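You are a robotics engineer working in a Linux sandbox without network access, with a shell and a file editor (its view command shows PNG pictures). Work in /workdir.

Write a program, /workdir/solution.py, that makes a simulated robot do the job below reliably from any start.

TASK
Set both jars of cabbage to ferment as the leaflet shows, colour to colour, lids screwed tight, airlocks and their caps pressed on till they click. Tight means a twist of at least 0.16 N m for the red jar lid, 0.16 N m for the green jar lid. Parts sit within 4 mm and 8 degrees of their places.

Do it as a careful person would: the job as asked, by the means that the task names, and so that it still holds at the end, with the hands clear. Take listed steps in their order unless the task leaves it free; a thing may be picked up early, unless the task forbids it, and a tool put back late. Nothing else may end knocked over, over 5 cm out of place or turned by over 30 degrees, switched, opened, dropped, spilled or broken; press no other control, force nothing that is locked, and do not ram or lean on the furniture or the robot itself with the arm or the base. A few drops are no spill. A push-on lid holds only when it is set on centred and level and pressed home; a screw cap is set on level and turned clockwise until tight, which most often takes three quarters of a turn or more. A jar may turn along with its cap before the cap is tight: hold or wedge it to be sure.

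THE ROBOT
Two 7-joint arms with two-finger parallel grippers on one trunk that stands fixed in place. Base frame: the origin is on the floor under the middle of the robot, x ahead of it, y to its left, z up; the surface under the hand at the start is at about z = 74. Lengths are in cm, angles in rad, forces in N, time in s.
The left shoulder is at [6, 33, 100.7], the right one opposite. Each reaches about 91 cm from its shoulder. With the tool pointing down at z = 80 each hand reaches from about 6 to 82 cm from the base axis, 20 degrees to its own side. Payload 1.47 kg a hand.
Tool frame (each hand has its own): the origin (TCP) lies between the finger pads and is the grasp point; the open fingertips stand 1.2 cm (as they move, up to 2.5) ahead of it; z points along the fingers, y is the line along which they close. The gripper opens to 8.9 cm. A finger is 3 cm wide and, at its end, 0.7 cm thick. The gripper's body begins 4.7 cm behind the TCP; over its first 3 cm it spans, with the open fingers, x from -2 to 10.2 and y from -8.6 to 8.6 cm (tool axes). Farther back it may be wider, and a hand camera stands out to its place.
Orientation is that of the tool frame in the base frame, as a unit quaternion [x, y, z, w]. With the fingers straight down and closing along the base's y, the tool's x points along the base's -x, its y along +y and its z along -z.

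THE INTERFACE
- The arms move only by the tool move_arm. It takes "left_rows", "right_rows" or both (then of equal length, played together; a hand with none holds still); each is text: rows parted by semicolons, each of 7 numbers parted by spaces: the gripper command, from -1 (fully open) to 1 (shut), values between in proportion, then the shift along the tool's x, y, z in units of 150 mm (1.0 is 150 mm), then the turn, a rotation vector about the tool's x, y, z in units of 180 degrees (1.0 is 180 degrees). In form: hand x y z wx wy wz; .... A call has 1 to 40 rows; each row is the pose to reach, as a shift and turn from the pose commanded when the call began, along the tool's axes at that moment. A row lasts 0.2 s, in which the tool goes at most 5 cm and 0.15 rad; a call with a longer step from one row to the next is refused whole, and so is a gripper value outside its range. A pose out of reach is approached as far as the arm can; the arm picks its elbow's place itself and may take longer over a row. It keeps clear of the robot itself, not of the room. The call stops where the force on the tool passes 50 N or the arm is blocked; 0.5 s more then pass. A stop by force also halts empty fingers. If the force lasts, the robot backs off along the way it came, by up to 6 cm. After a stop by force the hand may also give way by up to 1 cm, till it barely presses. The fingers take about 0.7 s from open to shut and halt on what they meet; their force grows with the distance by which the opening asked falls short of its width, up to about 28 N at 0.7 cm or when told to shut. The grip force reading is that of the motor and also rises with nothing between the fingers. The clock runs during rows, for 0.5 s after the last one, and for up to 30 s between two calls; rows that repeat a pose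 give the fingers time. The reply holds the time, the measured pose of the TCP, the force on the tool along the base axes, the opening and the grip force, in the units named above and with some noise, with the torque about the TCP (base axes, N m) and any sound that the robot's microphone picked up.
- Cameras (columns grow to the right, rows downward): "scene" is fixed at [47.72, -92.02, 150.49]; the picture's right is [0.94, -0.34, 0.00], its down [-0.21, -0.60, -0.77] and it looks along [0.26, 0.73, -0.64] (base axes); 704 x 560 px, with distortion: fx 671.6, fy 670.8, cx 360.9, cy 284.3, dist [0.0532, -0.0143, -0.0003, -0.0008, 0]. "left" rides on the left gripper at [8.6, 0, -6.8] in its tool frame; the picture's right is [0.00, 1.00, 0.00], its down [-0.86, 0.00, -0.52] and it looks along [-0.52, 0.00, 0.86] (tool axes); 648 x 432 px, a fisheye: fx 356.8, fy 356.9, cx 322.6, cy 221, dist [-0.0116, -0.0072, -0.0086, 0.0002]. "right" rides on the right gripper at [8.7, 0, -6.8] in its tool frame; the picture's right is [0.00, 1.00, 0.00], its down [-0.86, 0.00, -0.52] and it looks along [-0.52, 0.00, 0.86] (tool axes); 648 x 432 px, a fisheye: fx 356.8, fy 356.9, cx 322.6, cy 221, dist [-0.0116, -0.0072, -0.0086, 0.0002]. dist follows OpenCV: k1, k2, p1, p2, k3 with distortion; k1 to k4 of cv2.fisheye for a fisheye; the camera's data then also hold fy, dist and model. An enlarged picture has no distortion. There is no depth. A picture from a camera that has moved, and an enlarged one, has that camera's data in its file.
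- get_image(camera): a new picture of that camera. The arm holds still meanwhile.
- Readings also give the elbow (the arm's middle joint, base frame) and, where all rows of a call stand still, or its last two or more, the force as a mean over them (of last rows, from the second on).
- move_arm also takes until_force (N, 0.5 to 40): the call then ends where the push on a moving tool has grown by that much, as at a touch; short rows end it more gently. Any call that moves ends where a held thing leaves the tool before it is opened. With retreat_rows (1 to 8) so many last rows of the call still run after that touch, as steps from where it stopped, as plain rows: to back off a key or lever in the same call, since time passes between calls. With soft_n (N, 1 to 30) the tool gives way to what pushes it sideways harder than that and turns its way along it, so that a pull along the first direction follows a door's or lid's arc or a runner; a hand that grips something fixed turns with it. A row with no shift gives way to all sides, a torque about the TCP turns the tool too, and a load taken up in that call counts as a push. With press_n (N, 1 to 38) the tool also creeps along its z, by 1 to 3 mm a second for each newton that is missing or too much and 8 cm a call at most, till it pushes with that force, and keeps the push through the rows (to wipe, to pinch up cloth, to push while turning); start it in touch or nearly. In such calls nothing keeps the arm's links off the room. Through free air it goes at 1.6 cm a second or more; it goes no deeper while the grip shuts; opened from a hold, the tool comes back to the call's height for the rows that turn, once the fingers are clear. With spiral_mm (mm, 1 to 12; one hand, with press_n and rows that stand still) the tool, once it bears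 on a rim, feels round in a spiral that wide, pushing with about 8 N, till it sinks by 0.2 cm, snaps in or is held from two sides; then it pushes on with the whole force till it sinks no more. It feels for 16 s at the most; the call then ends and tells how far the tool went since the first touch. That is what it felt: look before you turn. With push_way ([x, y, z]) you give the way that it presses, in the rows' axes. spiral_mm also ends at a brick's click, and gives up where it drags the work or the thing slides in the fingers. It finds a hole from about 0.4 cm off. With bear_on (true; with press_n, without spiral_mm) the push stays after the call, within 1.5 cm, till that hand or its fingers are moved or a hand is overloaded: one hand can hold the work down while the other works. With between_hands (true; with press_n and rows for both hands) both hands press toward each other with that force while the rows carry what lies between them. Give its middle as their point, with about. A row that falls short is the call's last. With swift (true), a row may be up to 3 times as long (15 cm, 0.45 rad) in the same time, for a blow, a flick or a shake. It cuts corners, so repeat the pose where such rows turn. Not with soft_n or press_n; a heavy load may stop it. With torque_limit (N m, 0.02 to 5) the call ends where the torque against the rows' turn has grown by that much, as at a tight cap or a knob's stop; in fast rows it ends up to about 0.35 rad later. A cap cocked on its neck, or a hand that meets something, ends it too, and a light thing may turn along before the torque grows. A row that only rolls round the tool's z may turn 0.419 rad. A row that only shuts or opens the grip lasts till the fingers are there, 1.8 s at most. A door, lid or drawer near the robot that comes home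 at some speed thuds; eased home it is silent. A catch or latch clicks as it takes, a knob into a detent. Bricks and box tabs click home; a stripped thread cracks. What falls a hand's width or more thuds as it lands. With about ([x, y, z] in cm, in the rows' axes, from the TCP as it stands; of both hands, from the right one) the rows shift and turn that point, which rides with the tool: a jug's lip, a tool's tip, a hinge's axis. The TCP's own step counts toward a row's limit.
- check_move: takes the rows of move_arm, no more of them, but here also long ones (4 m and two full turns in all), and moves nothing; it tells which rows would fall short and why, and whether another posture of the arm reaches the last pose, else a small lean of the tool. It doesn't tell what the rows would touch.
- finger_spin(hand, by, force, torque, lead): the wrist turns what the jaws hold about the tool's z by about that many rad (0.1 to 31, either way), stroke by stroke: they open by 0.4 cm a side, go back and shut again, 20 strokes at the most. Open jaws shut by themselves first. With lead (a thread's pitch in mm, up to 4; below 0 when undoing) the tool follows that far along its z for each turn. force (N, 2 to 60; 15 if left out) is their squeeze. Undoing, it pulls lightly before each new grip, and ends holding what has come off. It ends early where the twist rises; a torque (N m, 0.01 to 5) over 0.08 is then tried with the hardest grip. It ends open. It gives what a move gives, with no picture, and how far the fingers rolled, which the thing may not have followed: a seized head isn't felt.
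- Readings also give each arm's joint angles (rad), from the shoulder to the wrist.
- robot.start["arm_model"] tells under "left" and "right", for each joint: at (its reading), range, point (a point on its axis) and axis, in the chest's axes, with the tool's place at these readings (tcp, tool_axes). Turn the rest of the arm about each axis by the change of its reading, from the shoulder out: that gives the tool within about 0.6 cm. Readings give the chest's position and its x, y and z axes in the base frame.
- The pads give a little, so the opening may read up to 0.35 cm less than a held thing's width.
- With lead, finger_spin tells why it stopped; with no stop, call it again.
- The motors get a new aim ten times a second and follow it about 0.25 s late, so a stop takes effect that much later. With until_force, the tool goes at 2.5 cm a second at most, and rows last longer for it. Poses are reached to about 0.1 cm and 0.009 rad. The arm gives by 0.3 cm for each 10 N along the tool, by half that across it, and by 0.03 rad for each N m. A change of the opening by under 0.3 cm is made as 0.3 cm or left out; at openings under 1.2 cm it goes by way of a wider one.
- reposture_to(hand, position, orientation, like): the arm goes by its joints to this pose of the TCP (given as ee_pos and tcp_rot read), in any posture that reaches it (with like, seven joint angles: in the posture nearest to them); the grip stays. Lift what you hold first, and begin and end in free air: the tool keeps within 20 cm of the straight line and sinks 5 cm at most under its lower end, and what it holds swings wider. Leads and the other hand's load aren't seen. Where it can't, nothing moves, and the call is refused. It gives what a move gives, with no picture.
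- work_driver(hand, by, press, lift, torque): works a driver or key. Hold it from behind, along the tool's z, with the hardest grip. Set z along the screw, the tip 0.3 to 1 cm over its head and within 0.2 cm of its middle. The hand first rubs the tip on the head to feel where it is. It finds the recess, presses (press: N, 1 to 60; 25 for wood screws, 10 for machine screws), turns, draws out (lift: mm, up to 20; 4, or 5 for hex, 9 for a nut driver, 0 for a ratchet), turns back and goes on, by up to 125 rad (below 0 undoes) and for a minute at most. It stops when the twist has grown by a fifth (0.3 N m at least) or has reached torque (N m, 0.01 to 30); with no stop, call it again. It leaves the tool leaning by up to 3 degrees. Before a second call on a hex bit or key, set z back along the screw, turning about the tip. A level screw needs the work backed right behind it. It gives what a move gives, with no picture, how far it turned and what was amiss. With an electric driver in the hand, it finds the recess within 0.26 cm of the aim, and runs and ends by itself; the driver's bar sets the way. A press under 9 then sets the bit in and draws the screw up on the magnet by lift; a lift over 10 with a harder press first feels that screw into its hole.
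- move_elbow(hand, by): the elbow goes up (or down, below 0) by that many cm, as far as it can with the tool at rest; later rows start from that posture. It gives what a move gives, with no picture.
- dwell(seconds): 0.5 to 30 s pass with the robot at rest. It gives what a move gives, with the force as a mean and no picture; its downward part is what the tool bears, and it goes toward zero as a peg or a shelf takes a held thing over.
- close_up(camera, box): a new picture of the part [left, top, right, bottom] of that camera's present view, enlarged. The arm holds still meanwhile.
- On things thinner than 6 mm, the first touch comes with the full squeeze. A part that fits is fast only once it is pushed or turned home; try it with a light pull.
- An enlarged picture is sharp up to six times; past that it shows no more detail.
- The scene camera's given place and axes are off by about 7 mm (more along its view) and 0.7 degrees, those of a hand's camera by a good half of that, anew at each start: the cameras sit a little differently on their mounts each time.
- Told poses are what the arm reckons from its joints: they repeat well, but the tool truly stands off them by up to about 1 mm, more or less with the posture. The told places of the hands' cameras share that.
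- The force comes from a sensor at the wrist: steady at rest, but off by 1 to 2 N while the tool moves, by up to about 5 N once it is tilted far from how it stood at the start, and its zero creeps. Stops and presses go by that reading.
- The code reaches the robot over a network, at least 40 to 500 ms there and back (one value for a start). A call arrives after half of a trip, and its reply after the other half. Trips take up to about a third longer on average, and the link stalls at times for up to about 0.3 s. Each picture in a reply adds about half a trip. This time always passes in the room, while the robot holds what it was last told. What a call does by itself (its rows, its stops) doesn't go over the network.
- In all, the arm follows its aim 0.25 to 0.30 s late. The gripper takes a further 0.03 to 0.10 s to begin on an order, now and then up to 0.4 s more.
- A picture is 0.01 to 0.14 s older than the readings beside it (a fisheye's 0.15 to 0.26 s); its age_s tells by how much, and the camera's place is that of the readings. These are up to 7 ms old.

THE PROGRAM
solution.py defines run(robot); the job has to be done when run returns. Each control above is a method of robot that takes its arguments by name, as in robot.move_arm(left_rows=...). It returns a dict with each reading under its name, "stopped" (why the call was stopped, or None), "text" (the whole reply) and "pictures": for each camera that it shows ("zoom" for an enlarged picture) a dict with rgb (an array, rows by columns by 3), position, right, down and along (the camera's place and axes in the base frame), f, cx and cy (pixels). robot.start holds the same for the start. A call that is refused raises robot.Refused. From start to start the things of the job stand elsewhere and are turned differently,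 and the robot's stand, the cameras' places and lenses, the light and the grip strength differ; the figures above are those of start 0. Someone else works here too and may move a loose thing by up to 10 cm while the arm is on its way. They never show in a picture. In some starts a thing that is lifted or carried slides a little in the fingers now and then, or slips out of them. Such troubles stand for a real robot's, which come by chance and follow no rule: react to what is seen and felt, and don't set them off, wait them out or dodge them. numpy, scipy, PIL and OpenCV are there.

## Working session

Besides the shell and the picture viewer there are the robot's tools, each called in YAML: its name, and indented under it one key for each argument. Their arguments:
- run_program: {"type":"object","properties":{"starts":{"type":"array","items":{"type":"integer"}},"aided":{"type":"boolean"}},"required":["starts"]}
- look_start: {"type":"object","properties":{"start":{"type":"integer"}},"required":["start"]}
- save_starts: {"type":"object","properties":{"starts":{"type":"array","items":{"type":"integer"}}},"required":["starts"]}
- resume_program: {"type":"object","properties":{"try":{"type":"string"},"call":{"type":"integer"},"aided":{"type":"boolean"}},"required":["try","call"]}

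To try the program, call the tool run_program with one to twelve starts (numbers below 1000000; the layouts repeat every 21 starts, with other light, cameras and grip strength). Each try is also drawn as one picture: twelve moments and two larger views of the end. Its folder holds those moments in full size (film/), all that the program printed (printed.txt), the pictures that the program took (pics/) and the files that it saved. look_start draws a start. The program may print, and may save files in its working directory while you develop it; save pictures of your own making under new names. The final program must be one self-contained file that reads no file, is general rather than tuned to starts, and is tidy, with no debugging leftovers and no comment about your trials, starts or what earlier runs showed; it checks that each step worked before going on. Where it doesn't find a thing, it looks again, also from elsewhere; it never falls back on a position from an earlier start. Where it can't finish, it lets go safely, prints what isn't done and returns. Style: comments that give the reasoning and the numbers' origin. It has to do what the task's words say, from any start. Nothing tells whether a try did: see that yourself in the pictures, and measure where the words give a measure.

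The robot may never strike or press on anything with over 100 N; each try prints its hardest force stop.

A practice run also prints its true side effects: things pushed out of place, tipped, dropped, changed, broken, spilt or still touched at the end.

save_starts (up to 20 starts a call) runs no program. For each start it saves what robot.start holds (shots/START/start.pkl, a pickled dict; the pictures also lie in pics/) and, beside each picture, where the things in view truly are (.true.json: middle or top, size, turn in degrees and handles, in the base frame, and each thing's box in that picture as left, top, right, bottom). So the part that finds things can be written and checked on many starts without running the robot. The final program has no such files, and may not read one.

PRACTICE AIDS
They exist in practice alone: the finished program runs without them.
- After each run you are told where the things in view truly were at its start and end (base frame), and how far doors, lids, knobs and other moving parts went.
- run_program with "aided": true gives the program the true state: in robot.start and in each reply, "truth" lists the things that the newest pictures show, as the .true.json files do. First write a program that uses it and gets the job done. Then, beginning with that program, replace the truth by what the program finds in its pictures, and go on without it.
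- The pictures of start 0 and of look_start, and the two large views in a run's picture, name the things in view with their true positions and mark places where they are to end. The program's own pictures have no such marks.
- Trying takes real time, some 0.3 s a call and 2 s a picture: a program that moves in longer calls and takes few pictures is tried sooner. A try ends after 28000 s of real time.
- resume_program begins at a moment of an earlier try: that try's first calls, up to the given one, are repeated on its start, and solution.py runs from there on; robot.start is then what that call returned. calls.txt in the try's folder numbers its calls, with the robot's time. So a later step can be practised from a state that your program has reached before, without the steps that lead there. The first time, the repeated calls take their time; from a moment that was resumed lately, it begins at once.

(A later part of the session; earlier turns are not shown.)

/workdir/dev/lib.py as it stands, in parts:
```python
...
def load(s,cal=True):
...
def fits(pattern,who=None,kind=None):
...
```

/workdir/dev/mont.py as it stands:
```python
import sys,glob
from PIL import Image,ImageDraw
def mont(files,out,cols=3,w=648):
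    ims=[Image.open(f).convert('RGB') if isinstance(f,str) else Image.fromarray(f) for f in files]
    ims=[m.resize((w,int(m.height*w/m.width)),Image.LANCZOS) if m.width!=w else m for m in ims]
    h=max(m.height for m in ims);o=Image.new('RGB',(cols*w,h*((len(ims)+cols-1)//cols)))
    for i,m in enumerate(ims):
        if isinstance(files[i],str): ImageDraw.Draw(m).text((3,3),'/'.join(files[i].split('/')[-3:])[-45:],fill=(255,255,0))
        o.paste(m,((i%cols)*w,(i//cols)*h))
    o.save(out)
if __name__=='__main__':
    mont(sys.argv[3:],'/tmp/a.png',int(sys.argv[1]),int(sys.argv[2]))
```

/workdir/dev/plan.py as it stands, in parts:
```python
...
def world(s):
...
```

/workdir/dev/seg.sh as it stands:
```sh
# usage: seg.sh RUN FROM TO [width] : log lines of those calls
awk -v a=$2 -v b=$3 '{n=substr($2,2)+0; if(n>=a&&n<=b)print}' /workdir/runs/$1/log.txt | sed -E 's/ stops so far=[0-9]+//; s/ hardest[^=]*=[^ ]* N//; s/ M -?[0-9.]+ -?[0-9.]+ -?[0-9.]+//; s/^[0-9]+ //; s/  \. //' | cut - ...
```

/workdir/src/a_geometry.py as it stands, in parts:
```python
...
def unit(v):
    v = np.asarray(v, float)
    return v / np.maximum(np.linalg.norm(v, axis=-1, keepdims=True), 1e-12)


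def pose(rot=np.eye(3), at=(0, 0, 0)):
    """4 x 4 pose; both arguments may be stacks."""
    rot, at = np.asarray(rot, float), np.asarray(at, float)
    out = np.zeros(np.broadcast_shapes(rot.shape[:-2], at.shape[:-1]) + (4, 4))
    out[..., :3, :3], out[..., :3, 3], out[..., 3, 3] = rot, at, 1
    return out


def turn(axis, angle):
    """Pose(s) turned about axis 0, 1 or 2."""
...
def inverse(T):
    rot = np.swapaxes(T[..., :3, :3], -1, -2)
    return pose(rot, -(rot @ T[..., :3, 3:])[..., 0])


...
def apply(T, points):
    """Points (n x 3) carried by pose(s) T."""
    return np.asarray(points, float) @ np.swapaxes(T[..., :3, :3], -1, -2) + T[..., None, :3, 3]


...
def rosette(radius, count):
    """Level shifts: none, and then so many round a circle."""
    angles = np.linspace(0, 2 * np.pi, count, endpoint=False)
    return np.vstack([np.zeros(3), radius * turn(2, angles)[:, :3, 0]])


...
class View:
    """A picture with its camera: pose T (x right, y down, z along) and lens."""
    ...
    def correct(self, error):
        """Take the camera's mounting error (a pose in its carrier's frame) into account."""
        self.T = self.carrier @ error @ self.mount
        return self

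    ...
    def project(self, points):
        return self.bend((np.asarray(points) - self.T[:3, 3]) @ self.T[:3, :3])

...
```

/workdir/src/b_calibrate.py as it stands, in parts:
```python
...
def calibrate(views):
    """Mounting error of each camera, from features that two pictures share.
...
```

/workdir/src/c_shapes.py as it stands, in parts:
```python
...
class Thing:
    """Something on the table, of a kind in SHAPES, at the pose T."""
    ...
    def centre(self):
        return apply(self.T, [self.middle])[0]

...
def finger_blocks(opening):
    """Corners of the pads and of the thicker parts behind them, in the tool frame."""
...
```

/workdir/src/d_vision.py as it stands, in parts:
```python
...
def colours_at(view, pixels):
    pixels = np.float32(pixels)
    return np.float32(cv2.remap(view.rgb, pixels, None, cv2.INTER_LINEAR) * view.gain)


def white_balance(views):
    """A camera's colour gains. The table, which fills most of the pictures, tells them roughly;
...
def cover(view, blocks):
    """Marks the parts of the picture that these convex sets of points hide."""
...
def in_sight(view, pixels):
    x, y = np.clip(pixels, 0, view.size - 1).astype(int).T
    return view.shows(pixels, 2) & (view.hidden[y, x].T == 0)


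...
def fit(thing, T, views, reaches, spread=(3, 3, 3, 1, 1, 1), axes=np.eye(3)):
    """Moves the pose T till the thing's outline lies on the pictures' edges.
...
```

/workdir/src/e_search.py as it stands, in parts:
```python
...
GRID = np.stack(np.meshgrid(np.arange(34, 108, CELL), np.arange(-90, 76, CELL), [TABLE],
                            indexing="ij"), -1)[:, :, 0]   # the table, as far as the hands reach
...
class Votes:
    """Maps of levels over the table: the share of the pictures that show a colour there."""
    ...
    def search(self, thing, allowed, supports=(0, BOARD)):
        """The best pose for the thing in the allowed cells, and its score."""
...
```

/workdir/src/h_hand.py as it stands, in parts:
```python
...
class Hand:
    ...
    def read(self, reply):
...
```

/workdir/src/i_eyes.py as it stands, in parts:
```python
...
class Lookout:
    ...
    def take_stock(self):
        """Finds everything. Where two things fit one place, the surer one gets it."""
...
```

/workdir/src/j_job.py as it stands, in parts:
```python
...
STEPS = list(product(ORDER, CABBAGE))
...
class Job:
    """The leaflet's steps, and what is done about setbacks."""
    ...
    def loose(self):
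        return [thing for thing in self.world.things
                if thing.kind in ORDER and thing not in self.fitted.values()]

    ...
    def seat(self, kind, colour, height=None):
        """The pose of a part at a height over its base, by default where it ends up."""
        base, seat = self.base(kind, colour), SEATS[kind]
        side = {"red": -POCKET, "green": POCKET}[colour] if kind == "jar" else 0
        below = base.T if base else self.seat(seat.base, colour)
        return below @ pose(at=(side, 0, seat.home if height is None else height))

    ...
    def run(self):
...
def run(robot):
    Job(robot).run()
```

View /tmp/a1.png

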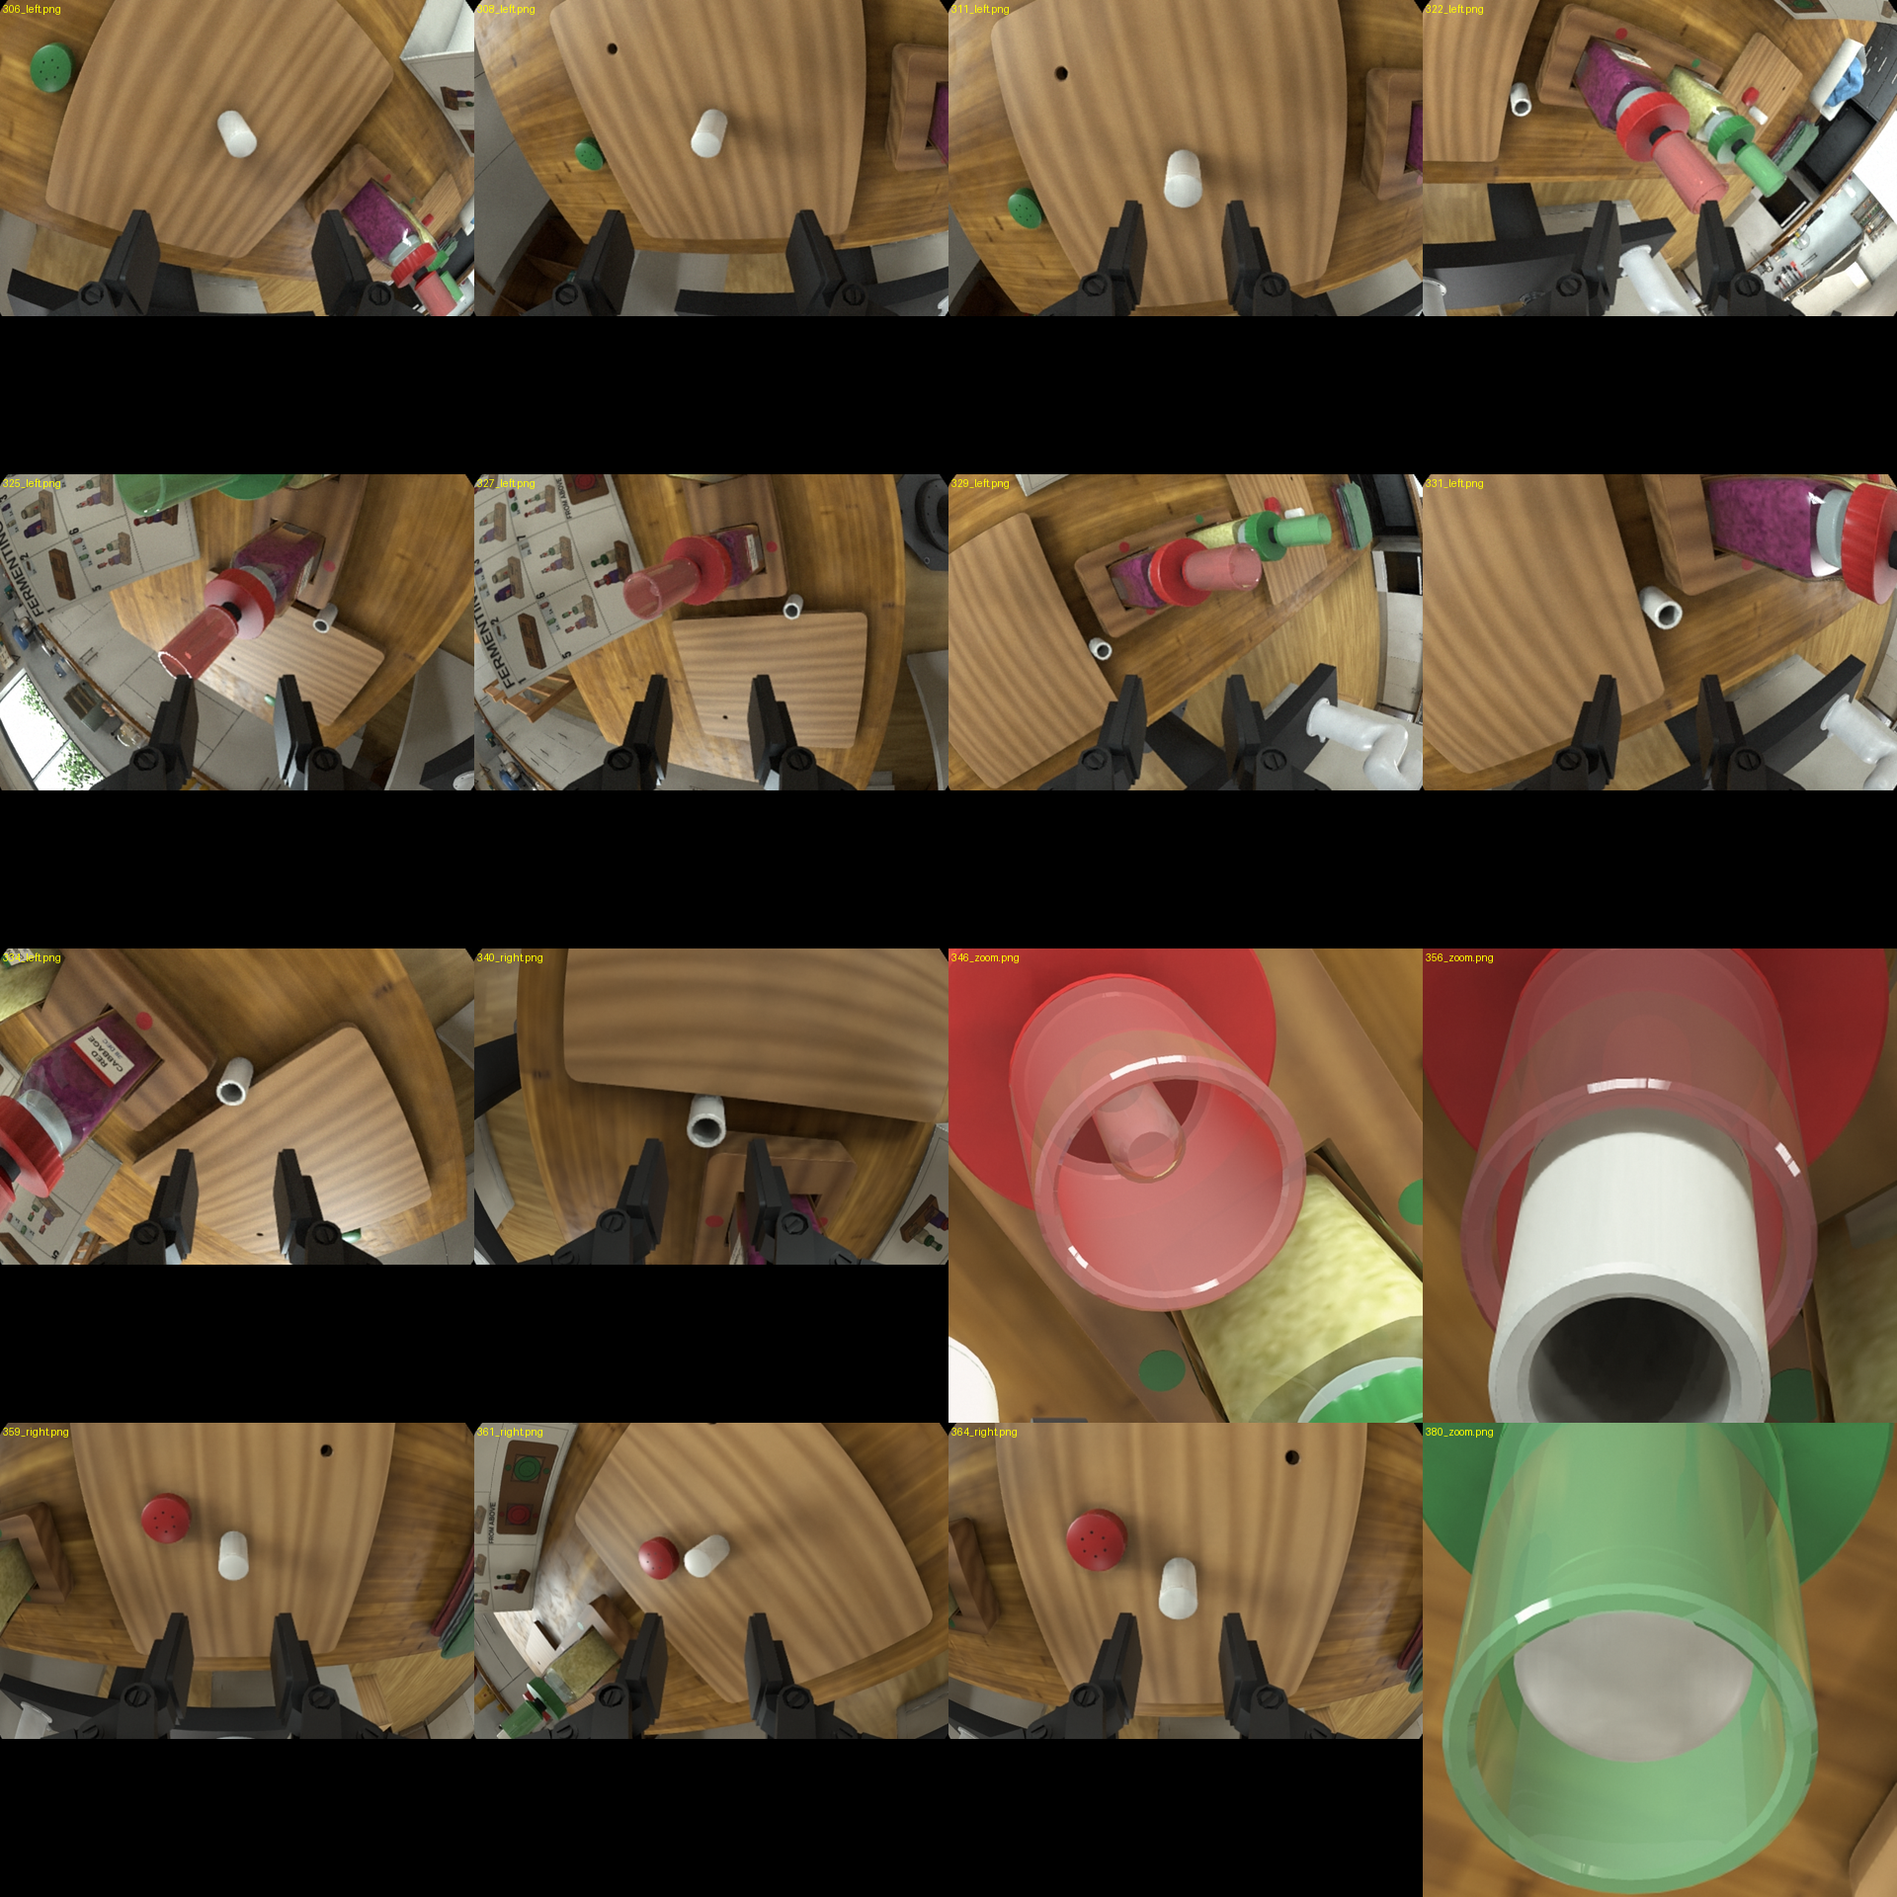

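View /tmp/a2.png

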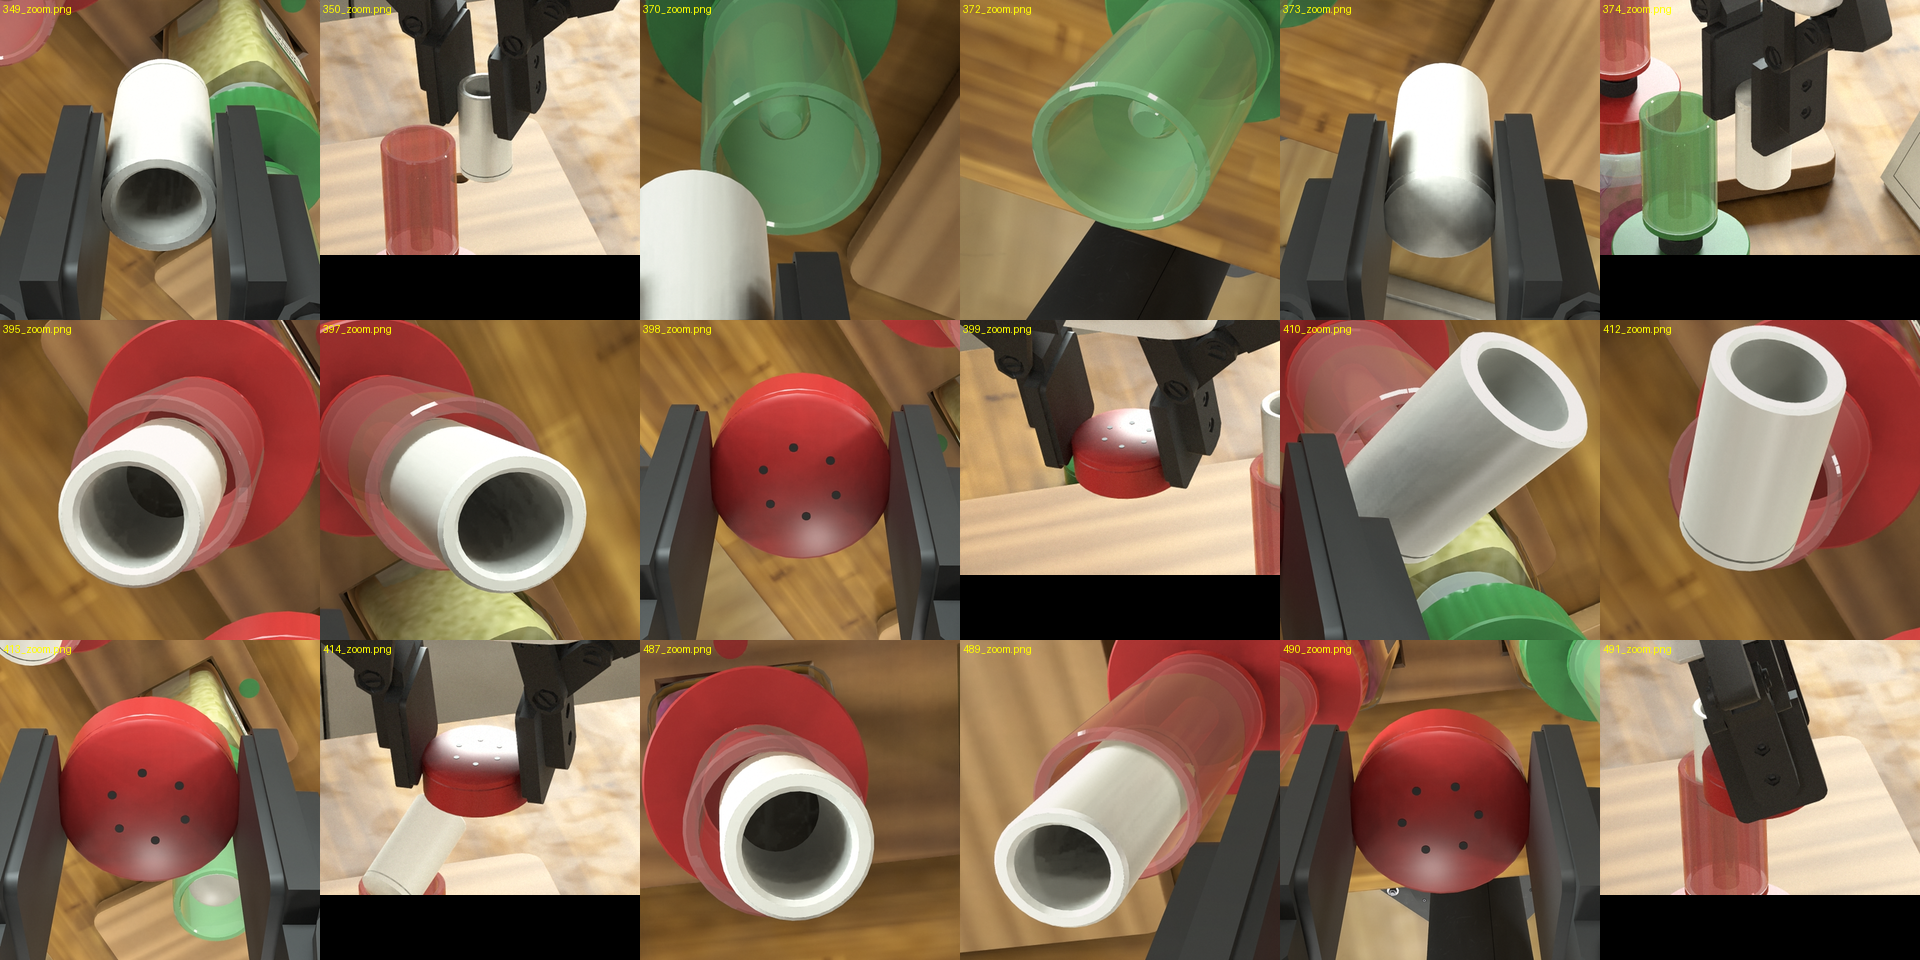

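```bash
cd /workdir && grep -l -E "SETBACK.*(float|cap) (slipped|has turned|does not)" runs/*/log.txt | while read f; do echo "$f: $(grep -E 'SETBACK.*(float|cap)' $f | cut -c1-80 | tr '\n' '|')"; done; cat dev/lib.py; cat dev/probe.py
```

```text
runs/015_start7/log.txt: 594 c277 SETBACK the float does not sit right|611 c291 SETBACK the fingers did not get hold of the float|791 c391 SETBACK the float is nowhere to be seen|855 c429 SETBACK the float does not sit right|994 c520 SETBACK the float does not go onto its seat|1221 c661 SETBACK the float does not go onto its seat|1310 c711 SETBACK the float slipped out of the fingers|1494 c820 SETBACK the float does not go onto its seat|1628 c901 SETBACK the float does not sit right|1814 c1002 SETBACK the float is nowhere to be seen|2027 c1114 SETBACK the float is nowhere to be seen|2246 c1226 SETBACK the float is nowhere to be seen|
runs/018_start42/log.txt: 893 c517 SETBACK the green cap does not go onto its seat|976 c566 SETBACK the green cap has slid too far in the fingers|977 c567 SETBACK there is no place for the green cap|979 c568 SETBACK there is no place for the green cap|980 c569 SETBACK there is no place for the green cap|1119 c678 SETBACK the green cap does not go onto its seat|1120 c679 SETBACK there is no place for the green cap|
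runs/021_start60/log.txt: 936 c475 SETBACK the red cap does not go onto its seat|938 c476 SETBACK there is no place for the red cap|
import glob,pickle,sys,os
os.chdir('/workdir');sys.path.insert(0,'dev')
for _f in sorted(glob.glob('src/*.py')): exec(compile(open(_f).read(),_f,'exec'))
from mont import mont
np.set_printoptions(precision=3,suppress=True,linewidth=170)
def load(s,cal=True):
    d=pickle.load(open(f'data/{s}.pkl','rb'));V=[]
    for w in d['views']:
        v=View(w['pic'],w['cam'],w['tool']);v.tag=w['tag'];v.thing=w.get('thing');V.append(v)
    if cal:
        f=f'data/{s}.cal'
        if not os.path.exists(f): pickle.dump(calibrate([v for v in V if not v.thing]),open(f,'wb'))
        E=pickle.load(open(f,'rb'))
        for v in V:
            v.correct(E[v.camera])
            if v.camera!='scene': cover(v,[apply(v.carrier,b) for b in finger_blocks(8.88)])
        for c in E:
            g=white_balance([v for v in V if v.camera==c and not v.thing])
            for v in V:
                if v.camera==c: v.gain=g
    return V,d['truth']
def rectify(v,T,xr,yr,res=.02,grid=1.):
    X=np.stack(np.meshgrid(np.arange(*xr,res),np.arange(*yr,res)[::-1]),-1)
    P=np.concatenate([X,np.zeros(X.shape[:2]+(1,))],-1);u=np.float32(v.project(apply(T,P.reshape(-1,3))).reshape(X.shape))
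    m=cv2.remap(v.rgb,u[...,0],u[...,1],cv2.INTER_CUBIC)
    for x in np.arange(np.ceil(xr[0]),xr[1],grid):
        for y in np.arange(np.ceil(yr[0]),yr[1],grid):
            cv2.drawMarker(m,(int(round((x-xr[0])/res)),int(round(m.shape[0]-1-(y-yr[0])/res))),(0,0,255) if x or y else (0,255,255),cv2.MARKER_CROSS,5)
    return m

NAMES={'jar stand':('stand',None),'red cabbage jar':('jar','red'),'white cabbage jar':('jar','green'),'glass weight':('weight',None),'airlock float':('float',None),'red jar lid':('lid','red'),'green jar lid':('lid','green'),'red airlock':('airlock','red'),'green airlock':('airlock','green'),'red airlock cap':('cap','red'),'green airlock cap':('cap','green'),'fermenting set right board':('board',None),'fermenting set left board':('board',None),'fermenting set leaflet':('leaflet',None)}
def true_thing(t):
    th=Thing(*NAMES[t['name']]);th.T=pose(at=t['centre'])@turn(2,np.radians(t['yaw']))@turn(0,np.pi/2 if t['tilt']>60 else 0)@pose(at=-th.middle);return th
def draw(v,things,size=300,T=None,edges=False,rad=None):
    things=things if isinstance(things,list) else [things];th=things[0];T0=th.T if T is None else T
    if size:
        c=apply(T0,[th.middle])[0];u=v.project(c);r=(rad or th.radius*1.15)*v.f[0]/np.linalg.norm(c-v.T[:3,3]);k=size/2/r
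        im=cv2.warpAffine(v.rgb,np.array([[k,0,size/2-k*u[0]],[0,k,size/2-k*u[1]]]),(size,size));f=lambda p:(v.project(p)-u)*k+size/2
    else: im=v.rgb.copy();f=v.project
    for th in things:
        p,n,g,cl=find_edges(th,th.T if T is None else T,v,.3)
        for a in f(p): cv2.circle(im,tuple(np.int32(a*8)),8,(0,0,255),-1,cv2.LINE_AA,3)
        if edges:
            for a,w in zip(f(p+n*g[:,None]),cl): cv2.circle(im,tuple(np.int32(a*8)),8,(0,255,255) if w>.5 else (0,0,0),-1,cv2.LINE_AA,3)
    return im
def label(im,t): cv2.putText(im,t,(2,12),0,.42,(255,255,255),1,cv2.LINE_AA);return im
def fits(pattern,who=None,kind=None):
    for f in sorted(glob.glob(f'runs/{pattern}/fits.pkl')):
        h=open(f,'rb')
        while True:
            try: d=pickle.load(h)
            except Exception: break
            if who and d['who']!=who or kind and d['kind']!=kind: continue
            V=[]
            for w in d['views']:
                v=View.__new__(View);v.__dict__=dict(w,rgb=cv2.imdecode(w['rgb'],1),hidden=cv2.imdecode(w['hidden'],0));V.append(v)
            d['views']=V;d['run']=f.split('/')[1];th=d['thing']=Thing(d['kind'],d['colour'],d['T'])
            ts=[t for t in d['truth'] if NAMES[t['name']]==(th.kind,th.colour)];d['true']=min(ts,key=lambda t:np.linalg.norm(th.centre-t['centre'])) if ts else None
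            yield d
def survey_of(run):
    import json
    sts=pickle.load(open(f'runs/{run}/states.pkl','rb'));st=sts['start'];cams=[v for k,v in sts.items() if k!='start'][0]['cams'];V=[]
    for f in [f for f in sorted(glob.glob(f'runs/{run}/pics/*.json'),key=lambda f:int(f.split('/')[-1].split('_')[0])) if '/000_' not in f][:13]:
        j=json.load(open(f));c=f.split('_')[-1][:-5];j['rgb']=cv2.imread(f[:-4]+'png')[...,::-1].copy();car=None
        if c!='scene':
            T0=pose(Rotation.from_quat(st[c+'_tcp_rot']).as_matrix(),st[c+'_ee_pos']);car=View(j,c).T@inverse(View(st['pictures'][c],c,T0).mount)
        v=View(j,c,car).correct(cams[c][0]);v.gain=cams[c][1];V.append(v)
        if c!='scene': cover(v,[apply(v.carrier,b) for b in finger_blocks(8.88)])
    return V,st.get('truth')


# ---------------- development probe (not part of the final program)
import pickle,traceback,os,sys
_L=open('log.txt','w');_S=dict(clock=0,n=0,truth={},ims=[],job=None)
def _g(v,n=2): return ' '.join(f'{x:.{n}f}' for x in np.ravel(v))
def _log(*a): print(f"{_S['clock']:.0f} c{_S['n']}",*a,file=_L,flush=True)
_NAMES={'jar stand':('stand',None),'red cabbage jar':('jar','red'),'white cabbage jar':('jar','green'),'glass weight':('weight',None),'airlock float':('float',None),'red jar lid':('lid','red'),'green jar lid':('lid','green'),'red airlock':('airlock','red'),'green airlock':('airlock','green'),'red airlock cap':('cap','red'),'green airlock cap':('cap','green')}
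def _err(th,T=None):
    T=th.T if T is None else T
    if T is None: return 'none'
    c=apply(T,[th.middle])[0];ts=[t for t in _S['truth'] if _NAMES.get(t['name'])==(th.kind,th.colour)];tilt=np.degrees(angle_between(T[:3,2],UP))
    if not ts: return f'at {_g(c,1)} t{tilt:.0f}'
    t=min(ts,key=lambda t:np.linalg.norm(c-t['centre']));return f"at {_g(c,1)} t{tilt:.0f} err {_g(c-t['centre'])} t{t['tilt']}"
class _Robot:
    def __init__(s,r): s.r=r;s.start=r.start;s.Refused=r.Refused
    def __getstate__(s): return {}
    def __getattr__(s,k):
        if k.startswith('__') or k=='r': raise AttributeError(k)
        def f(**kw):
            try: r=getattr(s.r,k)(**kw);_S['n']+=1
            except s.Refused as e: _log('REFUSED',k,{a:_g(b) for a,b in kw.items() if a in('like','position')});raise
            if r.get('truth'): _S['truth']=r['truth']
            if 'clock' in r:
                _S['clock']=r['clock'];h=kw.get('hand') or ('left' if 'left_rows' in kw else 'right')
                ex={a[:2]:b for a,b in kw.items() if a in('until_force','torque_limit','press_n','by')}
                ex.update({a[:30]:(str(b).split(':',1)[-1][:48].replace(' the force on the tool changed by as much as was','FORCE') if a=='stopped' else b) for a,b in r.items() if b is not None and not a.startswith(('left_','right_','chest','stopped in','stopped (')) and 'joints allow' not in a and a not in('pictures','truth','text','clock')})
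                if k=='reposture_to' and np.abs(np.subtract(kw['like'],r[h+'_joint angles'])).max()>.15: ex['dq']=_g(np.subtract(kw['like'],r[h+'_joint angles']))
                _log('  .',h[0],k[:4],_g(r[h+'_ee_pos']),'F',_g(r[h+'_contact_force'],1),'M',_g(r[h+'_wrist_torque']),'w',r[h+'_width'],*[f'{a}={b}' for a,b in ex.items()])
            return r
        return f
def _draw(v,th,T,text,size=240):
    c=apply(T,[th.middle])[0];u=v.project(c);r=min((th.radius*1.2+.5)*v.f[0]/np.linalg.norm(c-v.T[:3,3]),v.size.max()*.6);k=size/2/r
    if r>v.size.max()*.5: u=v.size/2
    im=cv2.warpAffine(np.uint8(v.rgb*(1-.35*v.hidden[...,None])),np.array([[k,0,size/2-k*u[0]],[0,k,size/2-k*u[1]]]),(size,size));f=lambda p:(v.project(p)-u)*k+size/2
    p,n,g,cl=find_edges(th,T,v,.2)
    for a,w,d in zip(f(p),cl,g): cv2.circle(im,tuple(np.int32(a*8)),8,(0,255,255) if w>.4 and abs(d)<.1 else (0,0,255),-1,cv2.LINE_AA,3)
    cv2.putText(im,f"{_S['clock']:.0f} {text}",(2,12),0,.42,(255,255,255),1,cv2.LINE_AA)
    cv2.imwrite(f"o{len(_S['ims']):03d}_{text.split()[0]}_{th.kind}.jpg",im[...,::-1]);_S['ims'].append(0)
_fit,_settle=fit,settle
_D=open('fits.pkl','wb')
def _dump(who,th,T,views,args):
    if not _S['truth']: return
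    vs=[dict(v.__dict__,rgb=cv2.imencode('.jpg',v.rgb,[1,96,cv2.IMWRITE_JPEG_SAMPLING_FACTOR,cv2.IMWRITE_JPEG_SAMPLING_FACTOR_444])[1],hidden=cv2.imencode('.png',v.hidden)[1]) for v in views]
    pickle.dump(dict(who=who,kind=th.kind,colour=th.colour,T=T,views=vs,args=args,n=_S['n'],truth=[t for t in _S['truth'] if t['name'] in _NAMES]),_D);_D.flush()
def fit(th,T,views,*a,**k):
    r=_fit(th,T,views,*a,**k);f=sys._getframe(1)
    while f.f_code.co_name.startswith('<'): f=f.f_back
    who=f.f_code.co_name
    if who not in('settle','search','worth'):
        if who=='sight_base':
            _S['sg']=_S.get('sg',[])+[r]
            if len(_S['sg'])<7: return r
            last,T=r,th.T;r=max(_S.pop('sg'),key=lambda f:f[1].mean()-.03*np.linalg.norm(f[0]-T))
        if who=='measure_hold':
            if len(views)==2:
                if a[0][0]==.3: _S['mh']=(T,views);_dump(who,th,T,views,a)
                return r
            r=(T,r[1]);T,views=_S['mh']
        _log(who,th,f'{r[1].mean():.2f} n{len(r[1])} d',_g(r[0][:3,3]-T[:3,3]),f'r{np.degrees(np.linalg.norm(offset(T,r[0])[3:])):.1f}',_err(th,r[0]))
        for v in views: _draw(v,th,r[0],f'{who} {r[1].mean():.2f}')
        if who not in('grasp','measure_hold'): _dump(who,th,T,views,a)
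    return last if who=='sight_base' else r
def settle(th,T,views):
    r=_settle(th,T,views);who=sys._getframe(1).f_code.co_name
    if who not in('search','<listcomp>','<genexpr>'):
        _log(who,th,f'{r[1]:.2f} d',_g(apply(r[0],[th.middle])-apply(T,[th.middle]),1),_err(th,r[0]))
        for v in views: _draw(v,th,r[0],f'{who} {r[1]:.2f}')
        _dump(who,th,T,views,())
    return r
def _wrap(cls,name,after=None,before=None):
    f=getattr(cls,name)
    def g(*a,**k):
        if before: before(*a,**k)
        r=f(*a,**k)
        if after: after(r,*a,**k)
        return r
    setattr(cls,name,g)
_wrap(Job,'plan',lambda m,j,th,*a,**k:_log('PLAN',th,m and f"{m.hand.name} tilt {np.degrees(np.arccos(-m.grasp[2,2]*.99999)):.0f} hold {np.degrees(np.arccos(-m.hold[2,2]))*(-1 if m.hold[2,0]<-.01 else 1):.0f} w{m.width} open {m.opening:.1f} final {m.final} cost {m.cost:.1f}"))
def _checkpoint(j,kind,colour):
    _log('==== STEP',kind,colour);pickle.dump(j,open(f"state_{_S['n']}.pkl",'wb')) if 0 else None
    st=dict(T=[t.T for t in j.world.things],clutter=None if j.world.clutter is None else np.float16(j.world.clutter),fitted={k:j.world.things.index(v) for k,v in j.fitted.items()},cams={c.name:(c.error,c.gain) for c in(j.lookout.scene,*(h.camera for h in j.hands))},asked=[h.asked for h in j.hands])
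    _S.setdefault('states',{'start':_S['start']})[_S['n']]=st;pickle.dump(_S['states'],open('states.pkl','wb'))
_install=Job.attempt
def _inst(j,kind,colour):
    if STOP and (kind,colour)==STOP: raise SystemExit
    _checkpoint(j,kind,colour);return _install(j,kind,colour)
Job.attempt=_inst
_wrap(Job,'set_aside',before=lambda j,th,*a:_log('==== ASIDE',th))
_wrap(Job,'look_over',before=lambda j,c:_log('==== LOOKOVER',c))
_wrap(Job,'sits',lambda r,j,th,*a:r or _log('NOT SITTING',th))
def _stock(r,lo):
    for t in lo.world.things:
        e=_err(t)
        if e=='none' or 'err' in e and (np.abs([float(x) for x in e.split('err')[1].split()[:3]]).max()>.45 or abs(float(e.split()[4][1:])-float(e.split()[-1][1:]))>12): _log('STOCK',t,e)
_wrap(Lookout,'take_stock',_stock)
def _sb(s,*a):
    _log('SETBACK',*a);_S['sb']=_S.get('sb',0)+1+2*('nowhere' in a[0])
    if _S['sb']>MAXSET: _log('GAVE UP');raise SystemExit
_wrap(Setback,'__init__',before=_sb)
@contextmanager
def reporting():
    try: yield
    except Setback as e: print(f"Setback: {e}.")
    except Exception: _log('Error',traceback.format_exc());print(traceback.format_exc()[-200:]);raise SystemExit
_run=run
def run(robot):
    R=_Robot(robot);t0=time.process_time()
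    if 'pictures' not in robot.start or not robot.start['pictures'] or robot.start.get('clock',1)>0:
        sts=pickle.load(open(RESUME[0],'rb'));st=sts[RESUME[1]];R.start=sts['start'];_S['n']=RESUME[1]
        def stock(lo):
            j=_S['job'];r=R.dwell(seconds=.5);lo.calibrated=True
            for t,T in zip(j.world.things,st['T']): t.T=T
            j.world.clutter=None if st['clutter'] is None else np.float64(st['clutter']);j.fitted.update({k:j.world.things[i] for k,i in st['fitted'].items()})
            for c in(lo.scene,*(h.camera for h in j.hands)): c.error,c.gain=st['cams'][c.name]
            for h,a in zip(j.hands,st['asked']): h.read(r);h.asked=a
        Lookout.take_stock=stock;Job.hemmed_in=lambda j,t:False
    _S['start']={k:v for k,v in R.start.items()}
    _wrap(Job,'__init__',lambda r,j,*a:_S.update(job=j))
    try: _run(R)
    except SystemExit: pass
    except Exception: _log(traceback.format_exc());print(traceback.format_exc()[-600:])
    _log('END cpu',round(time.process_time()-t0))
```

```bash
cd /workdir && grep -h "sits float" runs/0{23,25,28,30,33}_*/log.txt | awk '{print $5}' | sort -n | awk '{a[NR]=$1} END{print NR; for(i=1;i<=12;i++)printf "%s ",a[i]; print "... median",a[int(NR/2)]}'; grep -h "sits" runs/033_start110/log.txt | head -20; bash dev/seg.sh 033_start110 0 2000 | awk '/STEP.*float/{p=1} /STEP.*cap/{p=0} p' | cut -c1-170 | head -40
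```

```text
0
            ... median 
149 c57 sits red jar 0.45 n88 d 0.10 -0.16 -0.16 r0.9 at 65.4 -7.0 81.9 t1 err 0.18 -0.15 -0.11 t0
185 c79 sits green jar 0.40 n87 d -0.04 0.09 0.03 r0.5 at 63.5 -18.9 82.1 t1 err 0.09 0.06 0.08 t0
229 c104 sits weight 0.80 n61 d 0.05 0.11 0.03 r0.3 at 65.4 -6.8 87.1 t0 err 0.17 0.05 0.08 t0
268 c128 sits weight 0.67 n61 d 0.05 0.03 0.00 r0.2 at 63.6 -19.1 87.1 t0 err 0.09 -0.02 0.05 t0
348 c157 sits red lid 0.92 n68 d 0.13 -0.03 0.05 r3.3 at 65.3 -6.6 88.9 t0 err 0.04 0.05 0.07 t0
425 c182 sits green lid 0.94 n68 d -0.24 -0.06 0.04 r2.2 at 63.4 -19.0 88.9 t0 err 0.08 0.06 0.06 t0
516 c226 sits red airlock 0.72 n36 d 0.03 -0.17 0.06 r5.8 at 65.4 -6.6 92.6 t1 err 0.10 0.09 0.00 t0
580 c268 sits green airlock 0.73 n36 d 0.08 -0.05 0.11 r4.4 at 63.4 -18.9 92.6 t1 err 0.10 0.06 0.05 t0
618 c293 sits dome 0.76 n27 d 0.01 -0.02 0.21 r5.6 at 65.3 -6.5 95.1 t1
658 c317 sits dome 0.43 n26 d -0.05 -0.03 -0.12 r5.6 at 63.3 -19.0 94.8 t1
699 c346 sits red cap 0.68 n35 d -0.00 -0.01 0.10 r2.9 at 65.4 -6.6 95.8 t0 err 0.10 0.08 0.02 t0
764 c388 sits green cap 0.73 n35 d -0.01 0.02 0.08 r3.8 at 63.4 -18.9 95.8 t1 err 0.05 0.11 0.00 t0
c268 ==== STEP float red
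c269 r repo 37.72 -36.16 114.37 F 0.2 0.1 -0.4 w 4.49
c270 l repo 62.69 22.86 88.86 F 0.4 -0.1 0.1 w 4.81
c272 l repo 64.62 17.74 89.17 F 0.6 -0.6 0.3 w 4.81
c273 locate float 0.86 d -0.0 -0.0 0.0 at 63.9 19.8 77.5 t0 err -0.02 0.17 0.04 t0
c273 PLAN float left tilt 15 hold 15 w2.2 open 3.8 final True cost 0.2
c274 l move 64.59 17.78 89.16 F 0.5 -0.6 0.6 w 3.8
c275 l repo 62.91 19.03 84.40 F 0.7 -0.5 0.6 w 3.8
c276 grasp float 0.91 n29 d -0.01 0.01 0.02 r0.2 at 63.9 19.8 77.6 t0 err -0.02 0.18 0.06 t0
c277 l move 63.71 19.72 80.94 F 0.6 -0.4 0.5 w 3.8 un=6
c278 l move 63.70 19.72 80.96 F 0.5 -0.4 1.0 w 2.12
c279 l move 63.68 19.67 83.93 F 0.6 -0.6 0.5 w 2.12
c280 l repo 57.19 -5.52 104.14 F 1.0 -0.5 0.1 w 2.12
c281 l repo 61.18 -8.52 102.22 F 0.9 -0.5 0.9 w 2.12
c283 l move 67.16 -0.59 102.17 F 0.5 -0.9 1.1 w 2.12
c284 sight_base red airlock 0.72 n76 d -0.13 0.06 0.03 r7.6 at 65.3 -6.6 92.6 t0 err -0.02 0.15 -0.03 t0
c286 measure_hold float 0.98 n19 d -0.13 0.11 -0.03 r0.5 at 67.3 -0.6 98.8 t1 err -0.02 0.14 0.10 t0
c287 l move 65.10 -6.59 102.14 F 0.4 -0.6 0.8 w 2.12
c288 l move 65.19 -6.51 101.91 F 0.4 -0.7 0.8 w 2.12
c289 l move 65.11 -6.53 101.79 F 0.4 -0.7 0.8 w 2.12
c290 l move 65.13 -6.55 99.23 F 0.2 -0.3 0.9 w 2.12 un=3
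c291 l move 65.13 -6.55 99.21 F 0.4 -0.3 0.9 w 3.84
c292 l move 64.45 -6.24 101.88 F 0.5 -0.8 0.7 w 3.84
c293 sits dome 0.76 n27 d 0.01 -0.02 0.21 r5.6 at 65.3 -6.5 95.1 t1
c293 ==== STEP float green
c294 l repo 37.69 36.09 114.44 F 0.5 -0.5 0.8 w 3.84
c295 r repo 60.21 -37.71 88.61 F -0.3 -0.1 -0.8 w 4.49
c297 r repo 62.12 -42.93 88.82 F 0.0 -0.2 -0.2 w 4.49
c298 locate float 0.88 d -0.1 -0.0 -0.0 at 61.1 -40.9 77.5 t0 err 0.06 0.03 0.04 t0
c298 PLAN float right tilt 0 hold 0 w2.2 open 3.8 final True cost 0.1
c299 r move 62.02 -42.96 88.79 F -0.1 0.0 -0.7 w 3.75
c300 r move 61.07 -40.85 84.54 F -0.4 0.2 -0.5 w 3.75
c301 grasp float 0.85 n31 d 0.01 0.01 0.04 r0.2 at 61.1 -40.9 77.6 t0 err 0.07 0.04 0.08 t0
c302 r move 61.15 -40.89 80.48 F 0.0 0.0 -0.8 w 3.75 un=6
c303 r move 61.13 -40.88 80.48 F -0.2 0.2 -0.5 w 2.12
c304 r move 61.07 -40.89 83.51 F -0.4 -0.1 -0.8 w 2.12
c305 r repo 61.06 -40.80 108.46 F -0.2 0.0 -0.5 w 2.12
c306 r repo 63.41 -16.87 103.88 F 0.1 0.1 -0.6 w 2.12
c308 r move 61.41 -24.96 101.80 F 0.1 0.0 -0.4 w 2.12
c309 sight_base green airlock 0.72 n70 d 0.00 -0.05 0.07 r1.1 at 63.4 -19.0 92.6 t0 err 0.11 0.01 0.01 t0
```

save_starts:
  starts: [1009]

```text
shots/1009: start.pkl, pics/000_scene.true.json, pics/000_right.true.json, pics/000_left.true.json
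```

```bash
cd /workdir && cat > dev/mouth.py <<'EOF'
exec(open('/workdir/dev/lib.py').read())
def ends(thing,T,views,radii=(0.6,0.93)):
    out=[]
    ring=rosette(1,24)[1:]
    for view,(end,sign) in product(views,((T,1),(T@thing.over,-1))):
        facing=unit(end[:3,3]-view.T[:3,3])@end[:3,2]
        pixels=view.project([apply(end,ring*r) for r in radii])
        seen=in_sight(view,pixels).all(0)
        if facing>0.25 and seen.sum()>8:
            inner,rim=colours_at(view,pixels).sum(-1)[:,seen]
            out.append((view.camera,sign,facing,seen.sum(),*np.percentile(1-inner/rim,[25,50])))
    return out
if __name__=='__main__':
    for who in('locate','measure_hold'):
        R=[]
        for pat in('023_*','025_*','028_*','030_*','033_*'):
            for d in fits(pat,who,'float'):
                th=d['thing']
                T=fit(th,th.T,d['views'],(.5,.3,.2,.12),[.3]*3+[.02]*3)
                if T[1].mean()<.4: continue
                for e in ends(th,T[0],d['views']): R.append((d['run'],d['n'],*e))
        for cam in('hand','scene'):
            r=[x for x in R if (x[2]=='scene')==(cam=='scene')]
            if not r: continue
            print(who,cam,len(r),np.percentile([x[-1] for x in r],[1,10,50,90,99,100]),np.percentile([x[-2] for x in r],[1,10,50,90,99,100]))
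            for x in sorted(r,key=lambda x:-x[-1])[:4]: print('   ',x[:4],np.array(x[4:]))
EOF
time python3 dev/mouth.py; grep -h "sits dome" runs/0{23,25,28,30,33}_*/log.txt | awk '{print $5}' | sort -n | awk '{a[NR]=$1} END{print NR; for(i=1;i<=16;i++)printf "%s ",a[i]; print "... median",a[int(NR/2)]}'
```

```text
locate hand 236 [-0.093 -0.054 -0.017  0.001  0.015  0.023] [-0.194 -0.14  -0.089 -0.048 -0.025 -0.016]
    ('030_start98', 296, 'right', -1) [ 0.825 24.    -0.042  0.023]
    ('030_start104', 317, 'right', -1) [ 0.824 24.    -0.08   0.017]
    ('025_start81', 347, 'right', -1) [ 0.824 24.    -0.121  0.016]
    ('028_start88', 310, 'right', -1) [ 0.818 24.    -0.087  0.015]
measure_hold hand 182 [-0.242 -0.179 -0.001  0.099  0.146  0.231] [-1.61  -0.501 -0.152 -0.03   0.039  0.063]
    ('025_start78', 349, 'left', -1) [ 0.844 15.     0.004  0.231]
    ('025_start74', 315, 'left', -1) [ 0.838 15.     0.063  0.159]
    ('025_start77', 301, 'left', -1) [ 0.638 15.    -0.017  0.143]
    ('033_start108', 394, 'right', -1) [ 0.771 14.    -0.037  0.134]
measure_hold scene 40 [-0.16  -0.049 -0.     0.027  0.057  0.057] [-0.567 -0.287 -0.014  0.009  0.034  0.034]
    ('033_start110', 311, 'scene', -1) [0.531 9.    0.034 0.057]
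    ('033_start110', 311, 'scene', -1) [0.531 9.    0.034 0.057]
    ('030_start100', 350, 'scene', -1) [0.775 9.    0.023 0.057]
    ('030_start100', 350, 'scene', -1) [0.775 9.    0.023 0.057]
139
0.38 0.39 0.40 0.41 0.42 0.42 0.42 0.42 0.43 0.43 0.43 0.43 0.43 0.43 0.44 0.44 ... median 0.60
real	0m8.130s
user	0m5.641s
sys	0m0.960s
```

```bash
cd /workdir && cat > dev/replay.py <<'EOF'
exec(open('/workdir/dev/lib.py').read())
import json
class Dummy:
    Refused=Exception
    def __init__(s,st): s.start=st
def replay(run):
    """A Job with cameras calibrated and stock taken from an unaided run's survey pictures."""
    st=pickle.load(open(f"shots/{run.split('start')[1]}/start.pkl",'rb'));j=Job(Dummy(st))
    cams={c.name:c for c in(j.lookout.scene,*(h.camera for h in j.hands))}
    files=[f for f in sorted(glob.glob(f'runs/{run}/pics/*.json'),key=lambda f:int(f.split('/')[-1].split('_')[0])) if '/000_' not in f]
    def view(n,cam=None,width=8.88):
        f=glob.glob(f'runs/{run}/pics/{n:03d}_*.json')[0];d=json.load(open(f));c=cam or f.split('_')[-1][:-5];d['rgb']=cv2.imread(f[:-4]+'png')[...,::-1].copy();car=None
        v=View(d,c)
        if c!='scene' and not cam:
            v=View(d,c,v.T@inverse(cams[c].lens.mount));cover(v,[apply(v.carrier,b) for b in finger_blocks(width)])
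        if not cam or c=='scene': v.correct(cams[c].error)
        v.gain=cams[c].gain;return v
    V=[view(int(f.split('/')[-1].split('_')[0])) for f in files[:13]];E=calibrate(V)
    for n,c in cams.items():
        c.error,c.gain=E[n],white_balance([v for v in V if v.camera==n])
        for v in V:
            if v.camera==n: v.correct(c.error).gain=c.gain
    j.lookout.survey=lambda:V;j.lookout.take_stock()
    return j,view,cams,st
def save_state(j,cams,st,n,asked,path):
    pickle.dump({'start':st,n:dict(T=[t.T for t in j.world.things],clutter=j.world.clutter,fitted={k:j.world.things.index(v) for k,v in j.fitted.items()},cams={k:(c.error,c.gain) for k,c in cams.items()},asked=asked)},open(path,'wb'))
EOF
cat > /tmp/t.py <<'EOF'
exec(open('/workdir/dev/replay.py').read())
exec(open('/workdir/dev/mouth.py').read().split('\n',1)[1].split("if __name__")[0])
j,view,cams,st=replay('034_start1009')
for t in j.world.things: print(t,None if t.T is None else t.centre)
V=[view(n,width=3.8) for n in(322,325,327,329,331,334,340)]
th=Thing('float');T,s=Votes(V[4:6]).search(th,np.linalg.norm(GRID[...,:2]-[58,11],axis=-1)<8);print(T,s)
for e in ends(th,T,V): print(e[:2],np.array(e[2:]))
j.stand.T=pose(at=(64.2,-2.7,74))@turn(2,-np.pi/2)
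for k,c in STEPS[:8]:
    t=[t for t in j.loose() if t.kind==k and t.colour in(None,c)][0];t.T=j.seat(k,c);j.fitted[k,c]=t
f=max([t for t in j.loose() if t.kind=='float'],key=lambda t:t.centre[1]);f.T=pose(at=(62,5,90));print(j.seat('float','red'))
save_state(j,cams,st,282,[3.8,4.5],'data/s1009.pkl')
pickle.dump((V,T,[view(n,'right') for n in(349,356,395,397,410,412,487,489)],[view(n,'scene') for n in(350,414)]),open('data/inv1009.pkl','wb'))
EOF
time python3 /tmp/t.py
```

```text
stand [64.225 -2.838 75.6  ]
board [ 63.571 -33.586  74.8  ]
board [63.575 25.48  74.8  ]
leaflet [93.086 -7.363 87.207]
red jar [49.275 27.684 82.45 ]
green jar [49.947 -4.126 80.85 ]
weight [ 53.469 -14.174  75.55 ]
weight [78.589 40.479 75.55 ]
red lid [ 66.378 -50.625  75.3  ]
green lid [74.685 17.559 76.9  ]
red airlock [47.618  4.823 75.597]
green airlock [ 74.022 -10.062  75.597]
float [ 64.573 -33.591  77.535]
float [64.592 25.478 77.535]
red cap [ 67.274 -28.388  76.32 ]
green cap [62.187 40.885 74.72 ]
[[ 0.929 -0.37   0.    58.351]
 [ 0.37   0.929  0.    11.462]
 [-0.     0.     1.    73.97 ]
 [ 0.     0.     0.     1.   ]] 0.8302875098330113
('left', -1) [ 0.839 24.     0.417  0.629]
('left', -1) [ 0.723 24.     0.423  0.663]
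('left', -1) [ 0.929 24.     0.685  0.717]
('left', -1) [ 0.951 24.     0.542  0.741]
('left', -1) [ 0.821 24.     0.424  0.65 ]
('left', -1) [ 0.822 24.     0.628  0.653]
('right', -1) [ 0.878 24.     0.533  0.696]
[[ 0.   1.   0.  64.2]
 [-1.   0.   0.   3.5]
 [ 0.   0.   1.  91.1]
 [ 0.   0.   0.   1. ]]
real	0m46.092s
user	0m48.735s
sys	0m0.344s
```

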